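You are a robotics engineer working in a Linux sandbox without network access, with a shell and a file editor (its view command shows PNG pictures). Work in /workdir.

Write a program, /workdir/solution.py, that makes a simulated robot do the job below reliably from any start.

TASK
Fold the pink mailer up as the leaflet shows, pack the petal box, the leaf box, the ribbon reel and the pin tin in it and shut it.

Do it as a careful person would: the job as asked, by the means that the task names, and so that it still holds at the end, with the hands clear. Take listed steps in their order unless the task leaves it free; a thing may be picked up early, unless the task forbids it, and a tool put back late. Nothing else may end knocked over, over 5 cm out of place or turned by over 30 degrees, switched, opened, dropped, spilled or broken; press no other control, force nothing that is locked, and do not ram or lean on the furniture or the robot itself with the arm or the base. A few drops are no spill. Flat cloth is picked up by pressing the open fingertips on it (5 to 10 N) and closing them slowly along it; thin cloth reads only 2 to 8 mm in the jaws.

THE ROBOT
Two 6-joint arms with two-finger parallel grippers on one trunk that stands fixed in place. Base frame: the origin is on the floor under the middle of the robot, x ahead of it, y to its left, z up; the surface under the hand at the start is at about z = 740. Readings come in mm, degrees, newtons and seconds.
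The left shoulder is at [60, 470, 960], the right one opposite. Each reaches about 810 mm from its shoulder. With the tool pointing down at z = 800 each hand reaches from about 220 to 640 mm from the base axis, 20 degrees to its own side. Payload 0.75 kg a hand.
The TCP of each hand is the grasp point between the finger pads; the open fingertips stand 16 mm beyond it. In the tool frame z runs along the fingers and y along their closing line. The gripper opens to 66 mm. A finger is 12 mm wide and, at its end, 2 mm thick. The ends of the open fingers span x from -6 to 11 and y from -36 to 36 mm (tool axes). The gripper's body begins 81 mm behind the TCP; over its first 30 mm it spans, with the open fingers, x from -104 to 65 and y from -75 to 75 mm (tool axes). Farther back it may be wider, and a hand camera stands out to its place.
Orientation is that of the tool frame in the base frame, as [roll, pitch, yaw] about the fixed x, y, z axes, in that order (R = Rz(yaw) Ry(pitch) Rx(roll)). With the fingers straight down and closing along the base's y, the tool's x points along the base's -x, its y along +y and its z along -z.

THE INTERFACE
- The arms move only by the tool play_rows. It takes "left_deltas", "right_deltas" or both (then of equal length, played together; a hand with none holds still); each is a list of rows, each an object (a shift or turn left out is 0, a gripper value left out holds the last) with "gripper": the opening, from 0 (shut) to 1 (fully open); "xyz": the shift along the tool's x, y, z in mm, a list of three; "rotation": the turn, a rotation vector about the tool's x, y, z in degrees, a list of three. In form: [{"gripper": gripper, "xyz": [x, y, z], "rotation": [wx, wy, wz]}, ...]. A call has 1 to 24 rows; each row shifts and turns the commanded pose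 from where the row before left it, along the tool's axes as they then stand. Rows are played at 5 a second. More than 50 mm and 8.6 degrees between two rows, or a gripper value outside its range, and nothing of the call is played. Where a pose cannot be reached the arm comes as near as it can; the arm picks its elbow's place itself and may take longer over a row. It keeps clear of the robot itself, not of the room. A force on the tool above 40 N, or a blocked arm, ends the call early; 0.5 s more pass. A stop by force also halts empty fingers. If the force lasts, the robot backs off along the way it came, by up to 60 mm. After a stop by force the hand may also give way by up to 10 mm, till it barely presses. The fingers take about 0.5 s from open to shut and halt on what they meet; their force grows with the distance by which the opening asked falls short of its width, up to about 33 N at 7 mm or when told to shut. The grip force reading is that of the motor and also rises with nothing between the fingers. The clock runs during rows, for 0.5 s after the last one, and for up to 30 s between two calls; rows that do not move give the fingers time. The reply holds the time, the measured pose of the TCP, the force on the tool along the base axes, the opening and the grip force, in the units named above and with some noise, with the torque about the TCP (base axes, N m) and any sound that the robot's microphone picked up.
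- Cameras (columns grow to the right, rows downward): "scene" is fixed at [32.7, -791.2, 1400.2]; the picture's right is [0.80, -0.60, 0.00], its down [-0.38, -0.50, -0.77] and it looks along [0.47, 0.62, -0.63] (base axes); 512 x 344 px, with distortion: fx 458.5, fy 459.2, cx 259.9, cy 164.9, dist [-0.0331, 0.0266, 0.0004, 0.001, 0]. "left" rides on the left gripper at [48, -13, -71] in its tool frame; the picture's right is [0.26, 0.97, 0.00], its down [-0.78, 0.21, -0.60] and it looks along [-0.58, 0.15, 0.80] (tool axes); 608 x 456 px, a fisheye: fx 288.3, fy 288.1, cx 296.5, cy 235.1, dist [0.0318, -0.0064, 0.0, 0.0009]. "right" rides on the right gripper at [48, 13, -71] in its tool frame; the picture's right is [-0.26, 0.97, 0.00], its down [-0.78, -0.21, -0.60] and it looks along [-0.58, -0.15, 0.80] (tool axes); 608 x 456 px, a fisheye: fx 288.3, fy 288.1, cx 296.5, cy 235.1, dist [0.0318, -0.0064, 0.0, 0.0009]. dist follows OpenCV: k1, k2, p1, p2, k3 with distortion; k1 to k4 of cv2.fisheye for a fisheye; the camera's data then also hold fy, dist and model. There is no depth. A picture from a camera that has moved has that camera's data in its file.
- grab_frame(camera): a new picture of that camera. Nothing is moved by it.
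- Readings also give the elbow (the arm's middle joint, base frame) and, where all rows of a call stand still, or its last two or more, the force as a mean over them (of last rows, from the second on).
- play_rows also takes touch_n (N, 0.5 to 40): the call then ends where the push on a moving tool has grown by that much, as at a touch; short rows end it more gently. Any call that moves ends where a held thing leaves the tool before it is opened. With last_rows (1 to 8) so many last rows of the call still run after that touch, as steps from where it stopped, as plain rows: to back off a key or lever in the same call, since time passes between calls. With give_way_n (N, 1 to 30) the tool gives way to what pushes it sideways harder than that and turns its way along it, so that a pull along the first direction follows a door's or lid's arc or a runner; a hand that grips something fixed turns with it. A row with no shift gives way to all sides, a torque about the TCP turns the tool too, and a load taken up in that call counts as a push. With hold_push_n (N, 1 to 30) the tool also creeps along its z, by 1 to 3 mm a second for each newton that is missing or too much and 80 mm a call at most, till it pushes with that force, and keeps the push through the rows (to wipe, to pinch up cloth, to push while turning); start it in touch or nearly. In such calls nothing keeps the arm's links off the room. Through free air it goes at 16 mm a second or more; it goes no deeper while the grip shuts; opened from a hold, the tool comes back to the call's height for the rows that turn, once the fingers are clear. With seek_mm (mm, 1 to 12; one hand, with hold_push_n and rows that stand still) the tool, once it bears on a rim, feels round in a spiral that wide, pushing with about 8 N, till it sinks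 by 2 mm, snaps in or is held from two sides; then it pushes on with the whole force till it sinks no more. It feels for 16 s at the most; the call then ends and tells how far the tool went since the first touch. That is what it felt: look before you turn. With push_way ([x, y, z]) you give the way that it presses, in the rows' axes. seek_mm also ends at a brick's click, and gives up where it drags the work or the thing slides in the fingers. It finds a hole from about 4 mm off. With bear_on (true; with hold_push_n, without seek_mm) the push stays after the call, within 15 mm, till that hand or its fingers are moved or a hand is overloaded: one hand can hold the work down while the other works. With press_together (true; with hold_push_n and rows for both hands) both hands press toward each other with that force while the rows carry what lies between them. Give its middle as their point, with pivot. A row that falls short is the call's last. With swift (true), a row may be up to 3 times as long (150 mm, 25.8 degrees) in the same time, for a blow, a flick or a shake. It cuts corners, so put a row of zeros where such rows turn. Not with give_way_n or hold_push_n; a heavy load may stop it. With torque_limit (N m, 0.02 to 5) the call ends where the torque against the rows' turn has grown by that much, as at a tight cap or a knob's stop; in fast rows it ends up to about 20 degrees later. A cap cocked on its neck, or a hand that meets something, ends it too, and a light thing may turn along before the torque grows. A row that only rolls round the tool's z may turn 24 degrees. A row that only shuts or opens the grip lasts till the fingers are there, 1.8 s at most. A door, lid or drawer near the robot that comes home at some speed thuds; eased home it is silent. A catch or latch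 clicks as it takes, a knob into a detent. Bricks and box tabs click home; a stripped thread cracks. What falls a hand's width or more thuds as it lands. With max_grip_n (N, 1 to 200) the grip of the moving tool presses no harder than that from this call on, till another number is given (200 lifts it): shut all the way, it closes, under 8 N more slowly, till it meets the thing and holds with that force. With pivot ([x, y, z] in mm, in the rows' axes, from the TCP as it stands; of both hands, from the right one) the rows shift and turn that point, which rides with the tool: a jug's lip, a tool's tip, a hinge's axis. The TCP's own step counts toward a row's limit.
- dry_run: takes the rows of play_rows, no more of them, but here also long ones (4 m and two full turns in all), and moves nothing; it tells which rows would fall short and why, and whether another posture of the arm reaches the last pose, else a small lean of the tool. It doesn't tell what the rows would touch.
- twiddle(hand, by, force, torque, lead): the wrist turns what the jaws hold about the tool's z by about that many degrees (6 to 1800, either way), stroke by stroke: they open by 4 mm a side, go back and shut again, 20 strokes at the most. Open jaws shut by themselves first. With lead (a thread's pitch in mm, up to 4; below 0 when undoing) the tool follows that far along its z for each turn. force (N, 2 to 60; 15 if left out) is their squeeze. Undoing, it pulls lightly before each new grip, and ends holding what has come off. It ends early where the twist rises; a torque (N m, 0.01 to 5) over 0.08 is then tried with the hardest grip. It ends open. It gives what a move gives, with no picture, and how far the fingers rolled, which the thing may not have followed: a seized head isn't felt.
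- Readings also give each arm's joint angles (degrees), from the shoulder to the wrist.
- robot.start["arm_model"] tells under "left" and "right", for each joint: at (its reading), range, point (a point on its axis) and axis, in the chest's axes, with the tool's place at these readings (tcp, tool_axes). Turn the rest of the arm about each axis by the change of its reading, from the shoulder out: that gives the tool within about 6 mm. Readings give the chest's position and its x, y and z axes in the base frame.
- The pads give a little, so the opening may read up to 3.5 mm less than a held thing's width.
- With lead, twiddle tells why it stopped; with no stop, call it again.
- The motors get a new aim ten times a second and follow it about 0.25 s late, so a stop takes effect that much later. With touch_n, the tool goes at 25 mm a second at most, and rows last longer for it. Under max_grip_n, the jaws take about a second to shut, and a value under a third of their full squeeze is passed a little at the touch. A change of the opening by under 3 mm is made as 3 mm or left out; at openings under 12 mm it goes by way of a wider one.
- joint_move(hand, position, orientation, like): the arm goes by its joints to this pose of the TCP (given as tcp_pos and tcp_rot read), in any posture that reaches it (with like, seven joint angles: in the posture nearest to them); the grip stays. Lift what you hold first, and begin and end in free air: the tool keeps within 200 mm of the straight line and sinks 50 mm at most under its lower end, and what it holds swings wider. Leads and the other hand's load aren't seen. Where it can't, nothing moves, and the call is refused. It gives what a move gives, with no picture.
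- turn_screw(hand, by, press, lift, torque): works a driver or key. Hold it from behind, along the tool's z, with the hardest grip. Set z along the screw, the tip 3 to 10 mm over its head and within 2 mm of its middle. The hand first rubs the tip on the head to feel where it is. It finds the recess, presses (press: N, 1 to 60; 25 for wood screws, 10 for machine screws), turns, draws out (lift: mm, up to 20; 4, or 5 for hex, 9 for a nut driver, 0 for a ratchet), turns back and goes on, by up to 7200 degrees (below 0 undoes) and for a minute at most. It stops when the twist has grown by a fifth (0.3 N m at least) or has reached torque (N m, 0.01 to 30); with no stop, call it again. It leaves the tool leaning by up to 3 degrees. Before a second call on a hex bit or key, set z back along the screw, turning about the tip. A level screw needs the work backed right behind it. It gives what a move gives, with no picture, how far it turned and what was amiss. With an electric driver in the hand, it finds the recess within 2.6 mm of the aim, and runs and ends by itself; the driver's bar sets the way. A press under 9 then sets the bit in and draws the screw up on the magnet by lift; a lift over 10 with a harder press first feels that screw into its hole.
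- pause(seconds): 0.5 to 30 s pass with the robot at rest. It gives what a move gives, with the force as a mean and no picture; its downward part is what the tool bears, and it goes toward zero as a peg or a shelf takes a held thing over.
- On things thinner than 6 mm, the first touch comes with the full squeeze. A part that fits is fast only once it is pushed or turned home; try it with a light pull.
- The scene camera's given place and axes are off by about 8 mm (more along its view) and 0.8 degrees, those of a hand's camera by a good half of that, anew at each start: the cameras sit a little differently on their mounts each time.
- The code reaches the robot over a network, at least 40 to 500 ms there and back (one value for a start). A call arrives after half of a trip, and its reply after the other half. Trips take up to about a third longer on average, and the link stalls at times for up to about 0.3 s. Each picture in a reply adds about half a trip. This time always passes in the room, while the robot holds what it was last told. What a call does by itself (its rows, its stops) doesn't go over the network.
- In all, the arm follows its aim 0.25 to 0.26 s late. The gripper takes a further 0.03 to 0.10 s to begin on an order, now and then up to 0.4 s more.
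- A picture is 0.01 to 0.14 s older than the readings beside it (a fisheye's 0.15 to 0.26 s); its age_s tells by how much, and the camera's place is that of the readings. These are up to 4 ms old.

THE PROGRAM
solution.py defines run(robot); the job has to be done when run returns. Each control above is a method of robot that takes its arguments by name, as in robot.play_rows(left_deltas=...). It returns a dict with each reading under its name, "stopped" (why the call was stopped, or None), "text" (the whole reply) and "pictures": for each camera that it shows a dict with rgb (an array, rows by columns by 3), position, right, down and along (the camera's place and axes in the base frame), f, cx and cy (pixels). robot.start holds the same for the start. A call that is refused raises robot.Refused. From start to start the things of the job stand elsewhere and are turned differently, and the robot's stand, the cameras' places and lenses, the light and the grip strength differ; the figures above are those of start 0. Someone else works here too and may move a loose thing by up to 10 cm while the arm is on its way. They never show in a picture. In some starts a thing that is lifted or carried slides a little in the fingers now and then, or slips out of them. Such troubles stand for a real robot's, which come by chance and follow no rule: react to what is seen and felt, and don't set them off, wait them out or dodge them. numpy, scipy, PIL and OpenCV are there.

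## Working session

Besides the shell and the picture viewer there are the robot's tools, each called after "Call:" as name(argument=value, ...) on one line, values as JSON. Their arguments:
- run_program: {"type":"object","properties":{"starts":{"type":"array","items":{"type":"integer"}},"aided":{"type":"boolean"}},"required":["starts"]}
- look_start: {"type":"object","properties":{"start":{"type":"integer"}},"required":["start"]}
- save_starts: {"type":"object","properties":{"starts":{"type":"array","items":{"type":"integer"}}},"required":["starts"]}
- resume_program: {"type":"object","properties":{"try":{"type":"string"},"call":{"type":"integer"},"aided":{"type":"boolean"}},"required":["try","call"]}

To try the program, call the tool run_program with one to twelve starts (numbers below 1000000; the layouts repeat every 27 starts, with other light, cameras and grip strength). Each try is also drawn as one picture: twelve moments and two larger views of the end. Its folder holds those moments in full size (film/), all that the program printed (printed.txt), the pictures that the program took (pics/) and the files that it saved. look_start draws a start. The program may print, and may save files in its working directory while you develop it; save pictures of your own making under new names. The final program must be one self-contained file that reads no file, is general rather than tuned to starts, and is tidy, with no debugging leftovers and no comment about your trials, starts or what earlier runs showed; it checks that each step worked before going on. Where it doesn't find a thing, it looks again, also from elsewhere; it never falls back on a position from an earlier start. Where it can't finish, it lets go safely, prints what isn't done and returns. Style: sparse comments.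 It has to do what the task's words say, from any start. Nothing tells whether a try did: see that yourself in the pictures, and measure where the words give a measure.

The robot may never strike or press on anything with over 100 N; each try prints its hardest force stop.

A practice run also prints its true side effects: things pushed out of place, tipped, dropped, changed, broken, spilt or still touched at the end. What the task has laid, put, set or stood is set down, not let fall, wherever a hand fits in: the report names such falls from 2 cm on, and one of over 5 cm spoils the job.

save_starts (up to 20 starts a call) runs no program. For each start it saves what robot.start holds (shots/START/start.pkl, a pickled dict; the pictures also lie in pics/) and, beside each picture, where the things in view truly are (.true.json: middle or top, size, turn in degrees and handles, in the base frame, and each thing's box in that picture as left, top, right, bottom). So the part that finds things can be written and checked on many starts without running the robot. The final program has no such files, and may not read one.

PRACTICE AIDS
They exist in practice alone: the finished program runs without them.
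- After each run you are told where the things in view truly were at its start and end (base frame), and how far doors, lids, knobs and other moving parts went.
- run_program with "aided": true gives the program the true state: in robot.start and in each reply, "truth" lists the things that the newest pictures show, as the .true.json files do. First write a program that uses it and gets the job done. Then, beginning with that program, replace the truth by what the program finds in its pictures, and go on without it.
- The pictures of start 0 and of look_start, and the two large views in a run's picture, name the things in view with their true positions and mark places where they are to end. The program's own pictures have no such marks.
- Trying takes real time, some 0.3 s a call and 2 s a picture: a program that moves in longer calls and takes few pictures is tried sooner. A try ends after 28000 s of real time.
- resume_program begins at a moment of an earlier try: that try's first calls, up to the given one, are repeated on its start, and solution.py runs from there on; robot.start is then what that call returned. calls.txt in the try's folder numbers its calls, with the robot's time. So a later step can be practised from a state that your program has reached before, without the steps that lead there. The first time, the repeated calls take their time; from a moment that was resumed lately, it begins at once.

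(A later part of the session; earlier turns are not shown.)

```bash
cd /workdir; cat src/c_model.py src/d_calib.py
```

```text
# ---------------------------------------------------------------- the mailer

# The mailer's frame: origin in the middle of the floor, x to the right, y toward the lid, z up.
CARD = 2.8
HALF_L, HALF_W, EAR_X, WALL_H, LID_L, WING_X = 88.3, 54.5, 85.0, 52.8, 105.4, 77.3


def mirrored(points):
    return [(-x, y) for x, y in reversed(points)]


def make_panels():
    """Name: parent, a point and the axis of its crease, outline on the flat blank, cut edges."""
    notch = [(10.3 * cos(a), -107.7 + 10.3 * sin(a)) for a in (180, 135, 90, 45, 0)]
    flap = [(72.6, 212.7), (72.6, 240), (70.1, 249), (63, 256.9), (52, 260.5)]
    slots = [edge for x in (-81.8, 81.8) for y in (-28.6, 28.6) for edge in (
        [(x - 2.2, y - 10.5), (x - 2.2, y + 10.5)], [(x + 2.2, y + 10.5), (x + 2.2, y - 10.5)],
        [(x + 1.5, y - 11.4), (x - 1.5, y - 11.4)], [(x - 1.5, y + 11.4), (x + 1.5, y + 11.4)])]
    rim = [(-85, -107.7)] + notch + [(85, -107.7)]
    panels = {
        'floor': (None, None, None, [(-88.3, -54.5), (88.3, -54.5), (88.3, 54.5), (-88.3, 54.5)], slots),
        'front': ('floor', (0, -54.5), -EX, rim + [(85, -54.5), (-85, -54.5)], [rim]),
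        'back': ('floor', (0, 54.5), EX, [(-85, 54.5), (85, 54.5), (85, 107.3), (-85, 107.3)], []),
        'lid': ('back', (0, 107.3), EX, [(-77.3, 107.3), (77.3, 107.3), (77.3, 212.7), (-77.3, 212.7)], []),
        'flap': ('lid', (0, 212.7), EX, flap + mirrored(flap), [flap + mirrored(flap)])}
    ear = [(85, 58), (131, 58), (135.5, 62), (135.5, 89.5), (110, 104), (85, 105.4)]
    front_ear = [(x, -y) for x, y in reversed(ear)]
    wing = [(77.3, 108.5), (84, 111), (91.6, 115), (100.1, 122.4), (110, 135), (121, 154), (121.1, 191.5), (77.3, 206.7)]
    outer = [(88.3, -56), (141.4, -56), (141.4, 56), (88.3, 56)]
    inner = [(148.1, -51.7), (199.4, -48.9), (199.4, 48.9), (148.1, 51.7)]
    for name, parent, x, outline, cuts in (
            ('front ear', 'front', 85, front_ear, [front_ear]),
            ('back ear', 'back', 85, ear, [ear]),
            ('wing', 'lid', 77.3, wing, [wing[1:]]),
            ('outer', 'floor', 88.3, outer, [outer[:2], outer[2:]]),
            ('top', 'outer', 141.4, [(141.4, -52), (148.1, -51.7), (148.1, 51.7), (141.4, 52)], []),
            ('inner', 'top', 148.1, inner, [inner[:2] + [(199.4, -41)], [(199.4, -15), (199.4, 15)], [(199.4, 41)] + inner[2:]])):
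        own = parent in ('outer', 'top')
        panels['right ' + name] = ('right ' * own + parent, (x, 0), -EY, outline, cuts)
        panels['left ' + name] = ('left ' * own + parent, (-x, 0), EY, mirrored(outline), [mirrored(c) for c in cuts])
    return panels


def edge_samples(cuts, spacing=4.0):
    points, normals = [], []
    for cut in cuts:
        for a, b in zip(np.array(cut[:-1], float), np.array(cut[1:], float)):
            n, t = max(1, int(norm(b - a) / spacing)), unit(b - a)
            points += [np.r_[a + (b - a) * (i + 0.5) / n, 0] for i in range(n)]
            normals += [vec(t[1], -t[0], 0)] * n
    return np.reshape(points, (-1, 3)), np.reshape(normals, (-1, 3))


PANELS = make_panels()
CREASES = [name for name in PANELS if name != 'floor']
EDGES = {name: edge_samples(panel[4]) for name, panel in PANELS.items()}
FLAT_POINTS, FLAT_NORMALS = (np.concatenate([e[i] for e in EDGES.values()]) for i in (0, 1))


class Mailer:
    def __init__(self, x, y, yaw):
        self.state = dict.fromkeys(CREASES, 0.0)
        self.state.update(x=x, y=y, yaw=yaw)

    def frames(self, **changes):
        """For each panel, the turn and shift that take it from the flat blank to where it is."""
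        s = {**self.state, **changes}
        out = {'floor': (rot_z(s['yaw']), vec(s['x'], s['y'], TABLE + CARD / 2))}
        for name in CREASES:
            parent, point, axis = PANELS[name][:3]
            R, p = out[parent]
            turn, point = rot(axis * s[name]), vec(*point, 0)
            out[name] = R @ turn, p + R @ (point - turn @ point)
        return out

    @property
    def R(self):
        return rot_z(self.state['yaw'])

    def at(self, x, y, z=0.0):
        """The world's point for a point in the mailer's frame; z counts from the table."""
        return self.R @ vec(x, y, z) + vec(self.state['x'], self.state['y'], TABLE)

    def local(self, p):
        return (p - self.at(0, 0)) @ self.R


# ---------------------------------------------------------------- colours and edges in pictures

TABLE_GREEN = vec(109, 132, 109)


def prepare(camera):
    """Balances the picture by the table's green and sorts its pixels by colour."""
    if hasattr(camera, 'pink'):
        return
    rgb, gain = camera.rgb.astype(np.float32), np.ones(3, np.float32)
    soft = cv2.blur(rgb, (3, 3))
    for least in (0.012, 0.035):
        pixels = soft[::4, ::4].reshape(-1, 3) * gain
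        light = pixels.sum(1)
        table = (pixels[:, 1] - np.maximum(pixels[:, 0], pixels[:, 2]) > least * light) & (light > 150)
        if table.mean() > 0.02:
            gain *= TABLE_GREEN / np.median(pixels[table], 0)
    camera.light = rgb @ gain
    camera.pink = np.maximum(rgb[..., 0] * gain[0] - rgb[..., 1] * gain[1], 0)
    r, g, b = (soft * gain).transpose(2, 0, 1)
    light = r + g + b
    green = (g - np.maximum(r, b) > 0.022 * light + 2.5) & (np.abs(r - b) < 0.1 * light)
    card = (r - g > 0.035 * light + 11) & (g > 0.38 * r) & (b > 0.85 * g)
    red = (g <= 0.38 * r) & (r > 45) & (b < 0.6 * r)
    yellow = (r - b > 0.13 * light) & (g > 0.65 * r) & (g - b > 0.09 * light) & (light > 120)
    blue = (b - r > 0.1 * light) & (b - g > 0.04 * light) & (light > 110)
    plain = ~(green | card | red | yellow | blue)
    dark = plain & (light < 230)
    camera.colours = dict(green=green, card=card, red=red, yellow=yellow, blue=blue, dark=dark, white=plain & (light > 380))
    camera.hidden = cv2.dilate(cv2.erode(dark.astype(np.uint8), np.ones((9, 9))), np.ones((15, 15)))


def evidence(camera, **weights):
    prepare(camera)
    return sum(camera.colours[name] * np.float32(weight) for name, weight in weights.items())


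def across(camera, points, tangents, normals):
    """Where edge points show in the picture, the outward way across the edge there, and whether they can be seen."""
    prepare(camera)
    uv = camera.project(points)
    t = camera.project(points + tangents) - uv
    n = np.stack([t[:, 1], -t[:, 0]], 1) / (np.linalg.norm(t, axis=1)[:, None] + 1e-9)
    n *= np.sign(((camera.project(points + normals) - uv) * n).sum(1))[:, None]
    return uv, n, in_view(camera, uv)


def in_view(camera, uv):
    inside = (uv > 4).all(1) & (uv < camera.size - 5).all(1)
    return inside & (map_coordinates(camera.hidden, uv.T[::-1], order=0, cval=1) == 0)


def find_edges(camera, points, tangents, normals, reach):
    """Searches across each projected edge point for the place where pink ends."""
    uv, n, _ = across(camera, points, tangents, normals)
    s = np.arange(-reach - 4, reach + 4.01, 0.5)
    grid = (uv[:, None] + n[:, None] * s[None, :, None]).transpose(2, 0, 1)[::-1]
    pink, light = (map_coordinates(image, grid, order=1) for image in (camera.pink, camera.light))
    drop = -gaussian_filter1d(pink, 1.5, axis=1, order=1)
    k = (drop * np.exp(-0.5 * (s / (0.9 * reach)) ** 2))[:, 6:-6].argmax(1) + 6
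    i = np.arange(len(points))
    before, peak, after = drop[i, k - 1], drop[i, k], drop[i, k + 1]
    found = uv + n * (s[k] + 0.5 * np.clip((before - after) / (2 * (before - 2 * peak + after) - 1e-9), -1, 1))[:, None]
    ok = (pink[i, k - 5] > 0.06 * light[i, k - 5]) & (peak > 1.5) & (peak >= np.maximum(before, after))
    ok &= np.minimum(pink[i, k + 2], pink[i, k + 5]) < 0.6 * pink[i, k - 5]
    return found, n, ok & in_view(camera, found)


def flat_edges(state):
    R = rot_z(state[2])
    normals = FLAT_NORMALS @ R.T
    return FLAT_POINTS @ R.T + vec(state[0], state[1], TABLE + CARD), np.cross(EZ, normals), normals


def solve(residuals, x, prior, spread, scale, rounds=4):
    """Robust least squares with a Gaussian prior; gives the solution, its residuals and its covariance."""
    x = x.copy()
    for _ in range(rounds):
        r = residuals(x)
        J = np.stack([(residuals(x + 0.02 * e) - r) / 0.02 for e in np.eye(len(x))], 1)
        step = np.zeros(len(x))
        for _ in range(3):
            w = 1 / (scale ** 2 + (r + J @ step) ** 2)
            H = J.T @ (J * w[:, None]) + np.diag(spread ** -2.0)
            step = -np.linalg.solve(H, J.T @ (w * r) + (x - prior) / spread ** 2)
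        x += step
        if np.abs(step).max() < 0.3:
            break
    return x, residuals(x), np.linalg.inv(H)


# ---------------------------------------------------------------- finding the blank, calibrating the arms

def top_view(camera, image, xs, ys, z=TABLE):
    X, Y = np.meshgrid(xs, ys, indexing='ij')
    uv = camera.project(np.stack([X, Y, np.full_like(X, z)], -1)).astype(np.float32)
    return cv2.remap(image, uv[..., 0], uv[..., 1], cv2.INTER_LINEAR)


def match_blank(cameras, yaws, middle, reach, cell=5.0):
    """The place and turn at which the flat blank best covers pink and leaves the table green."""
    half = int(300 / cell)
    xs, ys = (c + cell * np.arange(-half - int(reach / cell), half + int(reach / cell) + 1) for c in middle[:2])
    seen = sum(top_view(c, evidence(c, card=1, green=-1), xs, ys) for c in cameras)
    best = (-np.inf,)
    for yaw in yaws:
        shape = np.zeros((2 * half + 1, 2 * half + 1), np.uint8)
        for panel in PANELS.values():
            corners = np.array(panel[3]) @ rot_z(yaw)[:2, :2].T / cell + half
            cv2.fillPoly(shape, [np.round(corners[:, ::-1] * 16).astype(np.int32)], 1, shift=4)
        shape = 2.0 * shape - cv2.dilate(shape, np.ones((9, 9)))
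        _, score, _, (j, i) = cv2.minMaxLoc(cv2.matchTemplate(seen, shape.astype(np.float32), cv2.TM_CCORR))
        best = max(best, (score * cell ** 2, xs[i + half], ys[j + half], float(yaw)))
    return best[0], vec(*best[1:])


def align_camera(camera, blank):
    """Finds the flat blank's edges in one picture by moving the camera freely until they fit."""
    _, seen = match_blank([camera], blank[2] + np.arange(-18, 19, 2), blank, 60, 4.0)
    turn = rot_z(blank[2] - seen[2])
    p = turn @ (camera.p - vec(*seen[:2], 0)) + vec(*blank[:2], 0)
    R, x = turn @ camera.R, np.zeros(6)
    camera.p, camera.R = p, R
    points, tangents, normals = flat_edges(blank)
    for reach in (30, 20, 12, 8, 5, 3):
        found, n, ok = find_edges(camera, points, tangents, normals, reach)

        def residuals(x):
            camera.p, camera.R = p + x[:3], rot(x[3:]) @ R
            return ((camera.project(points[ok]) - found[ok]) * n[ok]).sum(1)

        if ok.sum() < 50:
            return False
        x, r, _ = solve(residuals, x, np.zeros(6), vec(15, 15, 15, 4, 4, 4), reach / 6)
    good = np.abs(r) < 1
    keep = np.flatnonzero(ok)[good]
    camera.matches = keep, found[keep], n[keep]
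    return good.mean() > 0.8 and good.sum() > 60


def finger_edges(width):
    """Points, tangents and inward points along the open fingers' outlines, in the tool's frame."""
    lines = (((-1.5, 0, 16.1), (-23.0, 5.9, -44.1), np.linspace(0.03, 1, 14)),
             ((8.3, 2.3, 16.1), (16.5, 19.4, -24.1), np.linspace(0.05, 1, 14)),
             ((-1.5, 0, 16.1), (8.3, 0, 16.1), np.linspace(0.2, 0.8, 5)))
    rows = []
    for mirror in (vec(1, 1, 1), vec(1, -1, 1)):
        for a, b, shares in lines:
            a, b, inside = ((vec(*v) + EY * width / 2) * mirror for v in (a, b, (4, 3, -4)))
            t = unit(b - a)
            rows += [(p, t, inside + t * ((p - inside) @ t)) for p in a + (b - a) * shares[:, None]]
    return np.array(rows).transpose(1, 0, 2)


def fit_mount(arm, cameras):
    """Where the hand's camera really sits, from how it sees the hand's own fingers."""
    (p, R), x = arm.mount, np.zeros(6)
    points, tangents, inside = finger_edges(arm.width)
    camera, i = cameras[0], np.arange(len(points))
    for other in cameras:
        prepare(other)
    light = np.mean([other.light for other in cameras], 0)

    def seen(x, points):
        camera.p, camera.R = p + x[:3], rot(x[3:]) @ R
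        return camera.project(points)

    for reach in (50, 40, 25, 15, 8, 4, 3):
        uv = seen(x, points)
        t = seen(x, points + tangents) - uv
        n = np.stack([t[:, 1], -t[:, 0]], 1) / np.linalg.norm(t, axis=1)[:, None]
        n *= np.sign(((uv - seen(x, inside)) * n).sum(1))[:, None]
        s = np.arange(-reach - 3, reach + 3.01, 0.5)
        v = map_coordinates(light, (uv[:, None] + n[:, None] * s[None, :, None]).transpose(2, 0, 1)[::-1], order=1, mode='nearest')
        rise = gaussian_filter1d(v, 1.5, axis=1, order=1)
        k = (rise / (np.roll(v, 5, 1) + 30) * np.exp(-0.5 * (s / reach) ** 2))[:, 6:-6].argmax(1) + 6
        k += np.stack([rise[i, k + j] for j in range(-2, 3)], 1).argmax(1) - 2
        before, peak, after = rise[i, k - 1], rise[i, k], rise[i, k + 1]
        found = uv + n * (s[k] + 0.5 * np.clip((before - after) / (2 * (before - 2 * peak + after) - 1e-9), -1, 1))[:, None]
        x, r, _ = solve(lambda x: ((seen(x, points) - found) * n).sum(1)[peak > 5] / 2, x, np.zeros(6),
                        vec(4, 4, 5, 0.3, 0.3, 0.3), reach / 10)
    arm.mount = p + x[:3], rot(x[3:]) @ R
    return float(np.median(np.abs(r)) * 2)


def fit_arms(arms, cameras, blank, mounts):
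    """Joint offsets, camera mounts and the blank's place from the edges found in all pictures."""
    def residuals(x):
        for arm, mount, own in zip(arms, mounts, (x[3:15], x[15:])):
            arm.offset = own[:6].copy()
            arm.mount = mount[0] + own[6:9], rot(own[9:]) @ mount[1]
        points, out = flat_edges(x[:3])[0], []
        for camera in cameras:
            camera.arm.place_camera(camera, camera.q)
            keep, found, n = camera.matches
            out.append(((camera.project(points[keep]) - found) * n).sum(1) / 6)
        return np.concatenate(out)

    prior = np.r_[blank, np.zeros(24)]
    spread = np.r_[30, 30, 5, [1, 1, 1, 3, 3, 6, 0.3, 0.3, 0.3, 0.25, 0.25, 0.25] * 2]
    x = prior
    for scale in (3, 0.6, 0.2):
        x, r, _ = solve(residuals, x, prior, spread, scale, 6)
    return x[:3], float(np.median(np.abs(r)) * 6)
```

```bash
cd /workdir; cat src/e_space.py src/f_sight.py src/g_moves.py src/h_folds.py
```

```text
# ---------------------------------------------------------------- room for the hands

PLATE_X, PLATE_Z = 185.0, 875.0


def box_corners(xs, ys, zs):
    return np.array([(x, y, z) for x in xs for y in ys for z in zs], float) - TIP


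def solid(corners):
    return corners, np.unique(ConvexHull(corners).equations.round(4), axis=0)


FINGER = np.array([(-1.5, 0, 16), (8.3, 0, 16), (-1.5, 2.3, 16), (8.3, 2.3, 16), (-31, 8, -65), (-31, 30, -65),
                   (28, 6, -45), (28, 26, -45), (-31, 8, -81), (28, 8, -81), (-31, 32, -81), (28, 32, -81)]) - TIP
FINGERS = solid(FINGER), solid(FINGER * (1, -1, 1))
CASING = [solid(box_corners(*spans)) for spans in (
    ((-40, 32), (-75, 75), (-81, -125)), ((-122, -40), (-24, 24), (-87, -153)),
    ((32, 67), (-28, 28), (-78, -112)), ((-42, 42), (-45, 45), (-125, -235)))]


def casing_points():
    steps = np.linspace(0, 1, 6)
    weights = np.array([[a * b * c for a in (1 - u, u) for b in (1 - v, v) for c in (1 - w, w)]
                        for u in steps for v in steps for w in steps if {u, v, w} & {0, 1}])
    return np.concatenate([weights @ corners for corners, _ in CASING])


CASING_POINTS = casing_points()


def hand_points(pose, width):
    finger = np.concatenate([FINGER, (FINGER[:4] + FINGER[8:]) / 2, (3 * FINGER[:4] + FINGER[8:]) / 4]) + EY * width / 2
    return np.concatenate([CASING_POINTS, finger, finger * (1, -1, 1)]) @ pose[1].T + pose[0]


def gaps(pose, width, points):
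    """About how far the points are from the fingers and from the rest of the hand."""
    local = (points - pose[0]) @ pose[1]
    local = local[np.abs(local - (0, 0, -120)).max(1) < 170]

    def gap(planes, points):
        return (points @ planes[:, :3].T + planes[:, 3]).max(1).min(initial=50)

    return (min(gap(planes, local - EY * s * width / 2) for (_, planes), s in zip(FINGERS, (1, -1))),
            min(gap(planes, local) for _, planes in CASING))


def panel_points(outline, spacing=8.0):
    outline = np.array(outline, np.float32)
    low, high = outline.min(0), outline.max(0)
    grid = [(x, y) for x in np.arange(low[0] + 3, high[0], spacing) for y in np.arange(low[1] + 3, high[1], spacing)]
    inside = [(x, y, 0) for x, y in grid if cv2.pointPolygonTest(outline, (float(x), float(y)), False) > 0]
    return np.concatenate([inside, edge_samples([list(outline) + [outline[0]]], spacing / 2)[0]])


SURFACES = {name: panel_points(panel[3]) for name, panel in PANELS.items()}


def mailer_points(mailer, without=(), **changes):
    return np.concatenate([SURFACES[name] @ R.T + p for name, (R, p) in mailer.frames(**changes).items() if name not in without])


def plate_gap(arm, q, width):
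    points = hand_points((forward(arm.hand, q)[0], forward(arm.hand, q)[1]), width) + forward(arm.hand, q)[1] @ TIP
    return np.maximum(points[:, 0] - PLATE_X, points[:, 2] - PLATE_Z).min()


def leaning(toward, angle, camera):
    """The tool pointing down, its wrist leaning toward one direction and its camera on the side of another."""
    return frame(-unit(toward) * sin(angle) - EZ * cos(angle), x=camera)


# ---------------------------------------------------------------- following the mailer in pictures

POSE = ('x', 'y', 'yaw')
RASTER = vec(-210, -115)


def lineage(name):
    return [name] + lineage(PANELS[name][0]) if name else []


def panel_rims(name):
    """Points and outward normals all round a panel, and which of them lie on a cut edge."""
    outline, (cut, normals) = PANELS[name][3], EDGES[name]
    points, outward = edge_samples([outline + outline[:1]])
    rest = np.array([np.linalg.norm(cut - p, axis=1).min(initial=9) > 2.5 for p in points])
    return np.r_[cut, points[rest]], np.r_[normals, outward[rest]], np.arange(len(cut) + rest.sum()) < len(cut)


def panel_raster():
    labels = np.zeros((420, 385), np.uint8)
    for k, panel in enumerate(PANELS.values()):
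        cv2.fillPoly(labels, [np.round((np.array(panel[3]) - RASTER)[:, ::-1]).astype(np.int32)], k + 1)
    return labels


def outline_points(outline):
    pairs = zip(np.array(outline, float), np.roll(outline, -1, 0))
    return np.array([np.r_[a + (b - a) * t, 0] for a, b in pairs for t in np.linspace(0, 1, 2 + int(norm(b - a) / 25))[:-1]])


RIMS = [panel_rims(name) for name in PANELS]
OWNERS = np.concatenate([[k] * len(rim[0]) for k, rim in enumerate(RIMS)])
CUT = np.concatenate([rim[2] for rim in RIMS])
LABELS = panel_raster()
OUTLINES = [outline_points(panel[3]) for panel in PANELS.values()]
MOVED_BY = {name: np.array([name in lineage(other) for other in PANELS]) for name in CREASES}


def first_hit(frames, origin, points):
    """For the rays to the points, the share of the way at which each first meets the card."""
    nearest = np.full(len(points), np.inf)
    for k, (R, p) in enumerate(frames.values()):
        o, v = (origin - p) @ R, (points - origin) @ R
        t = -o[2] / (v[:, 2] + 1e-9)
        i, j = np.clip(o[:2] + v[:, :2] * t[:, None] - RASTER + 0.5, 0, vec(*LABELS.shape) - 1).astype(int).T
        nearest = np.where((LABELS[i, j] == k + 1) & (t > 0), np.minimum(nearest, t), nearest)
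    return nearest


def visible_edges(frames, camera, panels=None):
    """The cut edges and the outline of the mailer that the camera should see, and the panel of each point."""
    rims = [(points @ R.T + p, normals @ R.T, np.tile(R[:, 2] * np.sign((camera.p - p) @ R[:, 2]), (len(points), 1)))
            for (R, p), (points, normals, _) in zip(frames.values(), RIMS)]
    use = np.ones(len(OWNERS), bool) if panels is None else panels[OWNERS]
    points, normals, faces = (np.concatenate(part)[use] for part in zip(*rims))
    tangents, sight = np.cross(faces, normals), points - camera.p
    sight /= np.linalg.norm(sight, axis=1)[:, None]
    out = np.cross(tangents, sight)
    slant = np.linalg.norm(out, axis=1)
    out *= (np.sign((out * normals).sum(1)) / (slant + 1e-9))[:, None]
    edges = points + np.where(CUT[use, None], faces, out) * CARD / 2
    inner, outer = np.split(first_hit(frames, camera.p, np.r_[points + faces * 1.6 - normals * 2, edges + out * 3]), 2)
    keep = (inner > 1) & (slant > 0.3) & np.where(CUT[use], outer > 0.985, np.isinf(outer))
    return edges[keep], tangents[keep], out[keep], OWNERS[use][keep]


def overlap(frames, camera):
    """How well the mailer's shape covers pink and nothing else, in pixels."""
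    if not hasattr(camera, 'shape'):
        camera.shape = cv2.resize(evidence(camera, card=1, green=-1, white=-0.5), None, None, 0.5, 0.5, cv2.INTER_AREA)
    mask = np.zeros(camera.shape.shape, np.uint8)
    points = np.concatenate([outline @ R.T + p for outline, (R, p) in zip(OUTLINES, frames.values())])
    corners = np.round((camera.project(points) - 0.5) * 8).astype(np.int32)
    for polygon in np.split(corners, np.cumsum([len(outline) for outline in OUTLINES])[:-1]):
        cv2.fillPoly(mask, [polygon], 1, shift=4)
    return 4 * float(camera.shape[mask > 0].sum())


def edge_match(frames, camera, panels):
    """The length, in pixels, along which the panels' edges lie where pink ends."""
    if not hasattr(camera, 'smooth'):
        camera.smooth = cv2.GaussianBlur(camera.pink, (0, 0), 0.8)
    points, tangents, normals, _ = visible_edges(frames, camera, panels)
    uv, n, seen = across(camera, points, tangents, normals)
    pink = np.array([map_coordinates(camera.smooth, (uv + n * s).T[::-1], order=1) for s in (-3, 0.5, 2, 3.5)])
    drop = np.clip((pink[0] - pink[1:].min(0)) / (pink[0] + 15), 0, 0.5) * 2
    length = np.linalg.norm(camera.project(points + tangents * 4) - uv, axis=1)
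    return float(((drop - 0.3) * length)[seen].sum())


def scan(mailer, name, prior, spread, values, score):
    low, high = (-np.inf, np.inf) if name in POSE else (-75, 135) if name.endswith(('ear', 'lid')) else (-8, 135)
    values = np.unique(np.clip(values, low, high))
    merit = [score(mailer.frames(**{name: value})) - 60 * ((value - prior) / spread) ** 2 for value in values]
    mailer.state[name] = float(values[int(np.argmax(merit))])


def refine(mailer, cameras, prior, spreads, reaches):
    """Fits the mailer and, within their play, the cameras to the edges. Gives the share of edges that fit."""
    names = list(spreads)
    spread = np.concatenate([[spreads[name] for name in names]] + [camera.play for camera in cameras])
    for reach in reaches:
        frames, rows, misses, seen = mailer.frames(), [], [], []
        for i, camera in enumerate(cameras):
            points, tangents, normals, owners = visible_edges(frames, camera)
            found, n, ok = find_edges(camera, points, tangents, normals, reach)
            uv = camera.project(points)
            g = np.stack([((camera.project(points + e) - uv) * n).sum(1) for e in np.eye(3)], 1)
            J = np.zeros((len(points), len(spread)))
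            for k, name in enumerate(names):
                if name in ('x', 'y'):
                    J[:, k] = g[:, POSE.index(name)]
                    continue
                parent, point, axis = ('floor', (0, 0), EZ) if name == 'yaw' else PANELS[name][:3]
                R, p = frames[parent]
                J[:, k] = np.cross(points - R @ vec(*point, 0) - p, g) @ R @ axis * np.pi / 180
                J[:, k] *= name == 'yaw' or MOVED_BY[name][owners]
            J[:, len(names) + 6 * i:][:, :6] = -np.c_[g, np.cross(points - camera.p, g) * np.pi / 180]
            rows.append(J[ok])
            misses.append(((uv - found) * n).sum(1)[ok])
            seen.append((owners[in_view(camera, uv) | ok], owners[ok]))
        J, r = np.concatenate(rows), np.concatenate(misses)
        x = np.concatenate([[mailer.state[name] - prior[name] for name in names]] + [camera.slip for camera in cameras])
        step = np.zeros(len(x))
        for scale in np.geomspace(reach / 2, max(0.7, reach / 8), 5):
            w = 0.3 / (scale ** 2 + (r + J @ step) ** 2) ** 2 * scale ** 2
            H = J.T @ (J * w[:, None]) + np.diag(spread ** -2.0)
            step = -np.linalg.solve(H, J.T @ (w * r) + x / spread ** 2)
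        for name, change in zip(names, step):
            mailer.state[name] += change
        for camera, change in zip(cameras, step[len(names):].reshape(-1, 6)):
            camera.slip, camera.p, camera.R = camera.slip + change, camera.p + change[:3], rot(change[3:]) @ camera.R
    due, found = (np.concatenate(part) for part in zip(*seen))
    fitting = found[np.abs(r + J @ step) < 1.5]
    doubt = dict(zip(names, np.sqrt(np.diag(np.linalg.inv(H)))))
    for name in names[3:]:
        if MOVED_BY[name][fitting].sum() < max(5, 0.3 * MOVED_BY[name][due].sum()):
            doubt[name] = spreads[name]
    return len(fitting) / (len(due) + 20), doubt


def track(mailer, cameras, spreads):
    """Updates the mailer's place and angles, each believed to within its spread. Gives the fit and the new spreads."""
    prior, spreads = dict(mailer.state), {name: spreads[name] for name in POSE + tuple(CREASES) if spreads[name]}
    loose = [name for name in spreads if spreads[name] >= (2 if name in POSE else 7)]

    def cover(frames):
        return sum(overlap(frames, camera) for camera in cameras)

    for width, count in ((2.4, 13), (1.5, 11), (0.5, 7), (0.2, 5)):
        for name in loose:
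            values = mailer.state[name] + spreads[name] * np.linspace(-width, width, count)
            scan(mailer, name, prior[name], spreads[name], values, cover)
    refine(mailer, cameras, prior, spreads, (14, 9, 6))
    hinges = [name for name in loose if name not in POSE]
    for _ in range(2):
        for name in hinges:
            values = mailer.state[name] + np.arange(-200, 200, 2.5)
            values = values[(np.abs(values - prior[name]) < 2.8 * spreads[name]) | (values == mailer.state[name])]
            scan(mailer, name, prior[name], spreads[name], values,
                 lambda frames: cover(frames) + 8 * sum(edge_match(frames, camera, MOVED_BY[name]) for camera in cameras))
        fit, doubt = refine(mailer, cameras, prior, spreads, (7, 4, 3))
        if all(doubt[name] < 4 for name in hinges):
            break
    return fit, doubt


# ---------------------------------------------------------------- the table and the things on it

CELL = 10.0
GRID_X, GRID_Y = np.arange(60, 901, CELL), np.arange(-640, 641, CELL)
GRID = np.stack(np.meshgrid(GRID_X, GRID_Y, indexing='ij'), -1)


def disc(radius):
    span = np.arange(-int(radius), int(radius) + 1)
    return (np.hypot(*np.meshgrid(span, span)) <= radius).astype(np.uint8)


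def footprint(mailer):
    mask = np.zeros(GRID.shape[:2], np.uint8)
    for outline, (R, p) in zip(OUTLINES, mailer.frames().values()):
        cells = ((outline @ R.T + p)[:, :2] - GRID[0, 0]) / CELL
        cv2.fillPoly(mask, [np.round(cells[:, ::-1] * 16).astype(np.int32)], 1, shift=4)
    return mask


class Table:
    """Where the table top is open, where its near edge runs and how far back it is clear of the leaflet."""

    def __init__(self, cameras, mailer):
        green = [top_view(c, cv2.blur(evidence(c, green=1), (5, 5)), GRID_X, GRID_Y) > 0.7 for c in cameras]
        bare = cv2.morphologyEx(np.any(green, 0).astype(np.uint8), cv2.MORPH_OPEN, np.ones((3, 3)))
        self.open = cv2.morphologyEx(bare | footprint(mailer), cv2.MORPH_CLOSE, disc(5), borderValue=0)
        near = np.abs(GRID_Y) < 400
        self.edge = float(np.percentile(GRID_X[bare.argmax(0)][near & bare.any(0)], 30))
        beyond = (GRID_X > self.edge + 220)[:, None] & (self.open == 0)
        seen = self.open[np.searchsorted(GRID_X, self.edge + 220)] > 0
        if seen.sum() < 30:
            raise Failed('the table is not to be seen')
        ends = np.interp(GRID_Y, GRID_Y[seen], np.where(beyond.any(0), GRID_X[beyond.argmax(0)], GRID_X[-1])[seen])
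        self.ends = cv2.erode(ends[None].astype(np.float32), np.ones((1, 5)))[0] - CELL / 2

    def room_behind(self, points):
        """The leaflet leans back, so that there is more room higher up."""
        return (np.interp(points[:, 1], GRID_Y, self.ends) + 0.55 * (points[:, 2] - TABLE) - points[:, 0]).min()


class Thing:
    def __init__(self, name, colour, length, width, height):
        self.name, self.colour, self.length, self.width, self.height = name, colour, length, width, height
        self.round = length == width
        self.place, self.base = None, 0.0
        rim = [(cos(a), sin(a)) for a in range(0, 360, 15)] if self.round else [(1, 1), (-1, 1), (-1, -1), (1, -1)]
        self.rim = np.array(rim) * (length / 2, width / 2)
        self.shape = np.array([(x, y, z) for z in (0, height) for x, y in self.rim])

    def middle(self, height=0.0):
        return vec(*self.place[:2], TABLE + self.base + height)

    def corners(self, place, scale=1.0):
        return self.shape * (scale, scale, 1) @ rot_z(place[2]).T + vec(*place[:2], TABLE + self.base)

    def points(self):
        rim = edge_samples([list(self.rim) + [self.rim[0]]])[0] @ rot_z(self.place[2]).T
        return np.concatenate([rim + self.middle(z) for z in (2, self.height / 2, self.height)])

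    def mask(self, camera, place, scale=1.0):
        mask = np.zeros(camera.rgb.shape[:2], np.uint8)
        corners = np.round(camera.project(self.corners(place, scale)) * 16).astype(np.int32)
        return cv2.fillConvexPoly(mask, cv2.convexHull(corners), 1, shift=4)

    def fit(self, camera, start):
        """Fits the thing's outline to one picture. Gives its place and how sure that is, from 0 to 1."""
        others = dict(red=0.0, yellow=0.0, blue=0.0, white=0.0 if self.base > 9 else 0.5)
        if self.base > 9:
            others.update(red=-0.7, yellow=-0.7)
        image = evidence(camera, **{'green': -1, 'card': -0.6, **others, self.colour: 1})

        def score(place):
            return cv2.sumElems(image * self.mask(camera, place))[0]

        turns = [0] if self.round else range(0, 180, 15)
        place = max((start + vec(x, y, turn) for turn in turns for x in (-12, 0, 12) for y in (-12, 0, 12)), key=score)
        best = score(place)
        for step in (6, 3, 1.5, 0.7):
            for _ in range(8):
                trials = [place + way * sign * step for way in (EX, EY, EZ * 1.5)[:3 - self.round] for sign in (1, -1)]
                scores = [score(trial) for trial in trials]
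                if max(scores) <= best:
                    break
                best, place = max(scores), trials[int(np.argmax(scores))]
        inside = self.mask(camera, place) > 0
        around = (self.mask(camera, place, 1.5) > 0) & (self.mask(camera, place, 1.2) == 0)
        uv = camera.project(self.corners(place))
        if inside.sum() < 60 or (uv < -15).any() or (uv > camera.size + 15).any():
            return place, 0.0
        own, green = camera.colours[self.colour], camera.colours['green']
        filled = (image[inside] > 0).mean() + 0.5 * (~green[inside] & (image[inside] <= 0)).mean() - green[inside].mean()
        return place, float(min(1, own[inside].mean() * 6) * (filled - 2 * own[around].mean()))

    def guesses(self, camera, allowed):
        """The likeliest places of the thing in one picture."""
        cell = CELL / 2
        xs, ys = np.arange(GRID_X[0], GRID_X[-1] + 1, cell), np.arange(GRID_Y[0], GRID_Y[-1] + 1, cell)
        own = top_view(camera, evidence(camera, **{self.colour: 1}), xs, ys, TABLE + self.base + self.height)
        ring = disc(13) - np.pad(disc(10), 3)
        merit = cv2.filter2D(own, -1, disc(4) / disc(4).sum()) - 3 * cv2.filter2D(own, -1, ring / ring.sum())
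        merit = merit[::2, ::2] * allowed
        for _ in range(2):
            peak = np.unravel_index(merit.argmax(), merit.shape)
            if merit[peak] > 0.12:
                yield vec(*GRID[peak], 0)
            merit[np.linalg.norm(GRID - GRID[peak], axis=-1) < 60] = 0


# ---------------------------------------------------------------- moving about

class Mover:
    """Takes the hands from place to place, clear of the mailer, the things, the leaflet and each other."""

    def __init__(self, robot):
        self.body = Body(robot)
        self.arms = self.left, self.right = self.body.left, self.body.right
        self.mailer = None
        self.things = {}
        self.table_edge, self.leaflet = 250.0, 540.0

    def other(self, arm):
        return self.right if arm is self.left else self.left

    def obstacles(self, arm):
        other = self.other(arm)
        return (mailer_points(self.mailer) if self.mailer else np.zeros((0, 3))), hand_points(other.pose(), other.width)

    def room(self, arm, q, width, obstacles):
        """The least room that the hand has in this posture, beyond the margins that it needs."""
        pose = arm.pose_at(q)
        points = hand_points(pose, width)
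        height = points[:, 2] - TABLE
        return min(min(gaps(pose, width, obstacles[0])) - 6, min(gaps(pose, width, obstacles[1])) - 20,
                   height.min() - 30, plate_gap(arm, q, width) - 5, (self.leaflet + 0.55 * height - points[:, 0]).min() - 15)

    def home(self, arm):
        return arm.joints_for(vec(310, 370 * arm.side, 950), frame(-EZ, x=-EX))

    def route(self, arm, goal, width):
        """Postures to swing through on the way to the goal."""
        obstacles, start = self.obstacles(arm), arm.aim
        width = max(width, arm.width)

        def room(a, b):
            n = 2 + int(np.abs(b - a).max() / 4)
            return min(self.room(arm, a + (b - a) * t, width, obstacles) for t in np.linspace(0, 1, n))

        def exits(q):
            p, R = arm.pose_at(q)
            found = [arm.joints_for(p + shift, R, q) for shift in (
                EZ * 50, -R[:, 2] * 70 + EZ * 20, vec(0, 90 * arm.side, 70), vec(-20, 170 * arm.side, 90), EZ * 150)]
            return [f for f in found if f is not None]

        need = min(0, self.room(arm, start, width, obstacles), self.room(arm, goal, width, obstacles)) - 1
        if room(start, goal) >= need:
            return [goal]
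        outs = [[]] + [[q] for q in exits(start) if room(start, q) >= need]
        ins = [[]] + [[q] for q in exits(goal) if room(q, goal) >= need]
        for via in ([], [self.home(arm)]):
            for a, b in sorted(((a, b) for a in range(len(outs)) for b in range(len(ins))), key=sum):
                middle = ([start] + outs[a])[-1:] + via + (ins[b] + [goal])[:1]
                if all(room(u, v) >= need for u, v in zip(middle, middle[1:])):
                    return outs[a] + via + ins[b] + [goal]
        raise Failed(f'the {arm.hand} hand finds no clear way')

    def swing(self, arm, goal, grip=None):
        grip = arm.grip if grip is None else grip
        if arm.adrift:
            self.body.jump(arm, arm.q - arm.sag(arm.q))
        for q in self.route(arm, goal, grip):
            if not self.body.play({arm: arm.swing(q, 200, grip)}, free=True):
                raise Failed(f'the {arm.hand} hand was stopped on its way')

    def travel(self, arm, p, R, grip=None):
        q = arm.joints_for(p, R)
        if q is None:
            raise Failed(f'the {arm.hand} arm cannot reach {np.round(p)}')
        self.swing(arm, q, grip)

    def park(self, arm):
        self.swing(arm, self.home(arm))

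    def withdraw(self, arm, shift, grip=None):
        self.body.play({arm: arm.stay(2, push=np.zeros(3), grip=grip)})
        self.body.move(arm, arm.target()[0] + shift, speed=80)

    def press(self, arm, p, R, force, above=45):
        """Sets the shut fingertips on a point and leans on it."""
        self.travel(arm, p + EZ * above, R, 0)
        self.body.move(arm, p + EZ * 8, speed=80, free=True)
        self.body.settle(arm, within=2)
        self.body.play({arm: arm.line([(p - EZ, R)], 25, push=-EZ * min(force, 3))})
        self.body.play({arm: arm.stay(3, push=-EZ * force)})


# ---------------------------------------------------------------- folding

class Crease:
    """The plane across a crease at one place along it. Angles count from the panel's flat position."""

    def __init__(self, mailer, name, along, camera=1):
        parent, point, axis = PANELS[name][:3]
        R, p = mailer.frames()[parent]
        self.origin = R @ (vec(*point, 0) + np.abs(axis) * along) + p
        self.axis, self.up = R @ axis, R[:, 2]
        self.out = np.cross(self.up, self.axis)
        self.camera = self.axis * camera

    def ray(self, angle):
        return self.out * cos(angle) + self.up * sin(angle)

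    def at(self, angle, radius, under=0.0):
        return self.origin + self.ray(angle) * radius + self.ray(angle - 90) * under

    def plane(self, p):
        return vec((p - self.origin) @ self.out, (p - self.origin) @ self.up)

    def tool(self, angle):
        return frame(-self.ray(angle), x=self.camera)

    def outer_finger(self, p, angle, width):
        """The pose, with the wrist toward that angle, that has the outer fingertip at p."""
        return p + self.ray(angle + 90) * width / 2, self.tool(angle)


def ease(arm, poses, width=OPEN):
    """How far the arm stays from its limits along these poses; below zero it cannot follow them."""
    least, q = 40.0, None
    for pose in poses:
        q = arm.joints_for(*pose, q)
        if q is None:
            return -50.0
        least = min(least, (q - LOW).min() - 8, (HIGH - q).min() - 8, q[2] - 30, q[4] - 14, plate_gap(arm, q, width))
    return least
```

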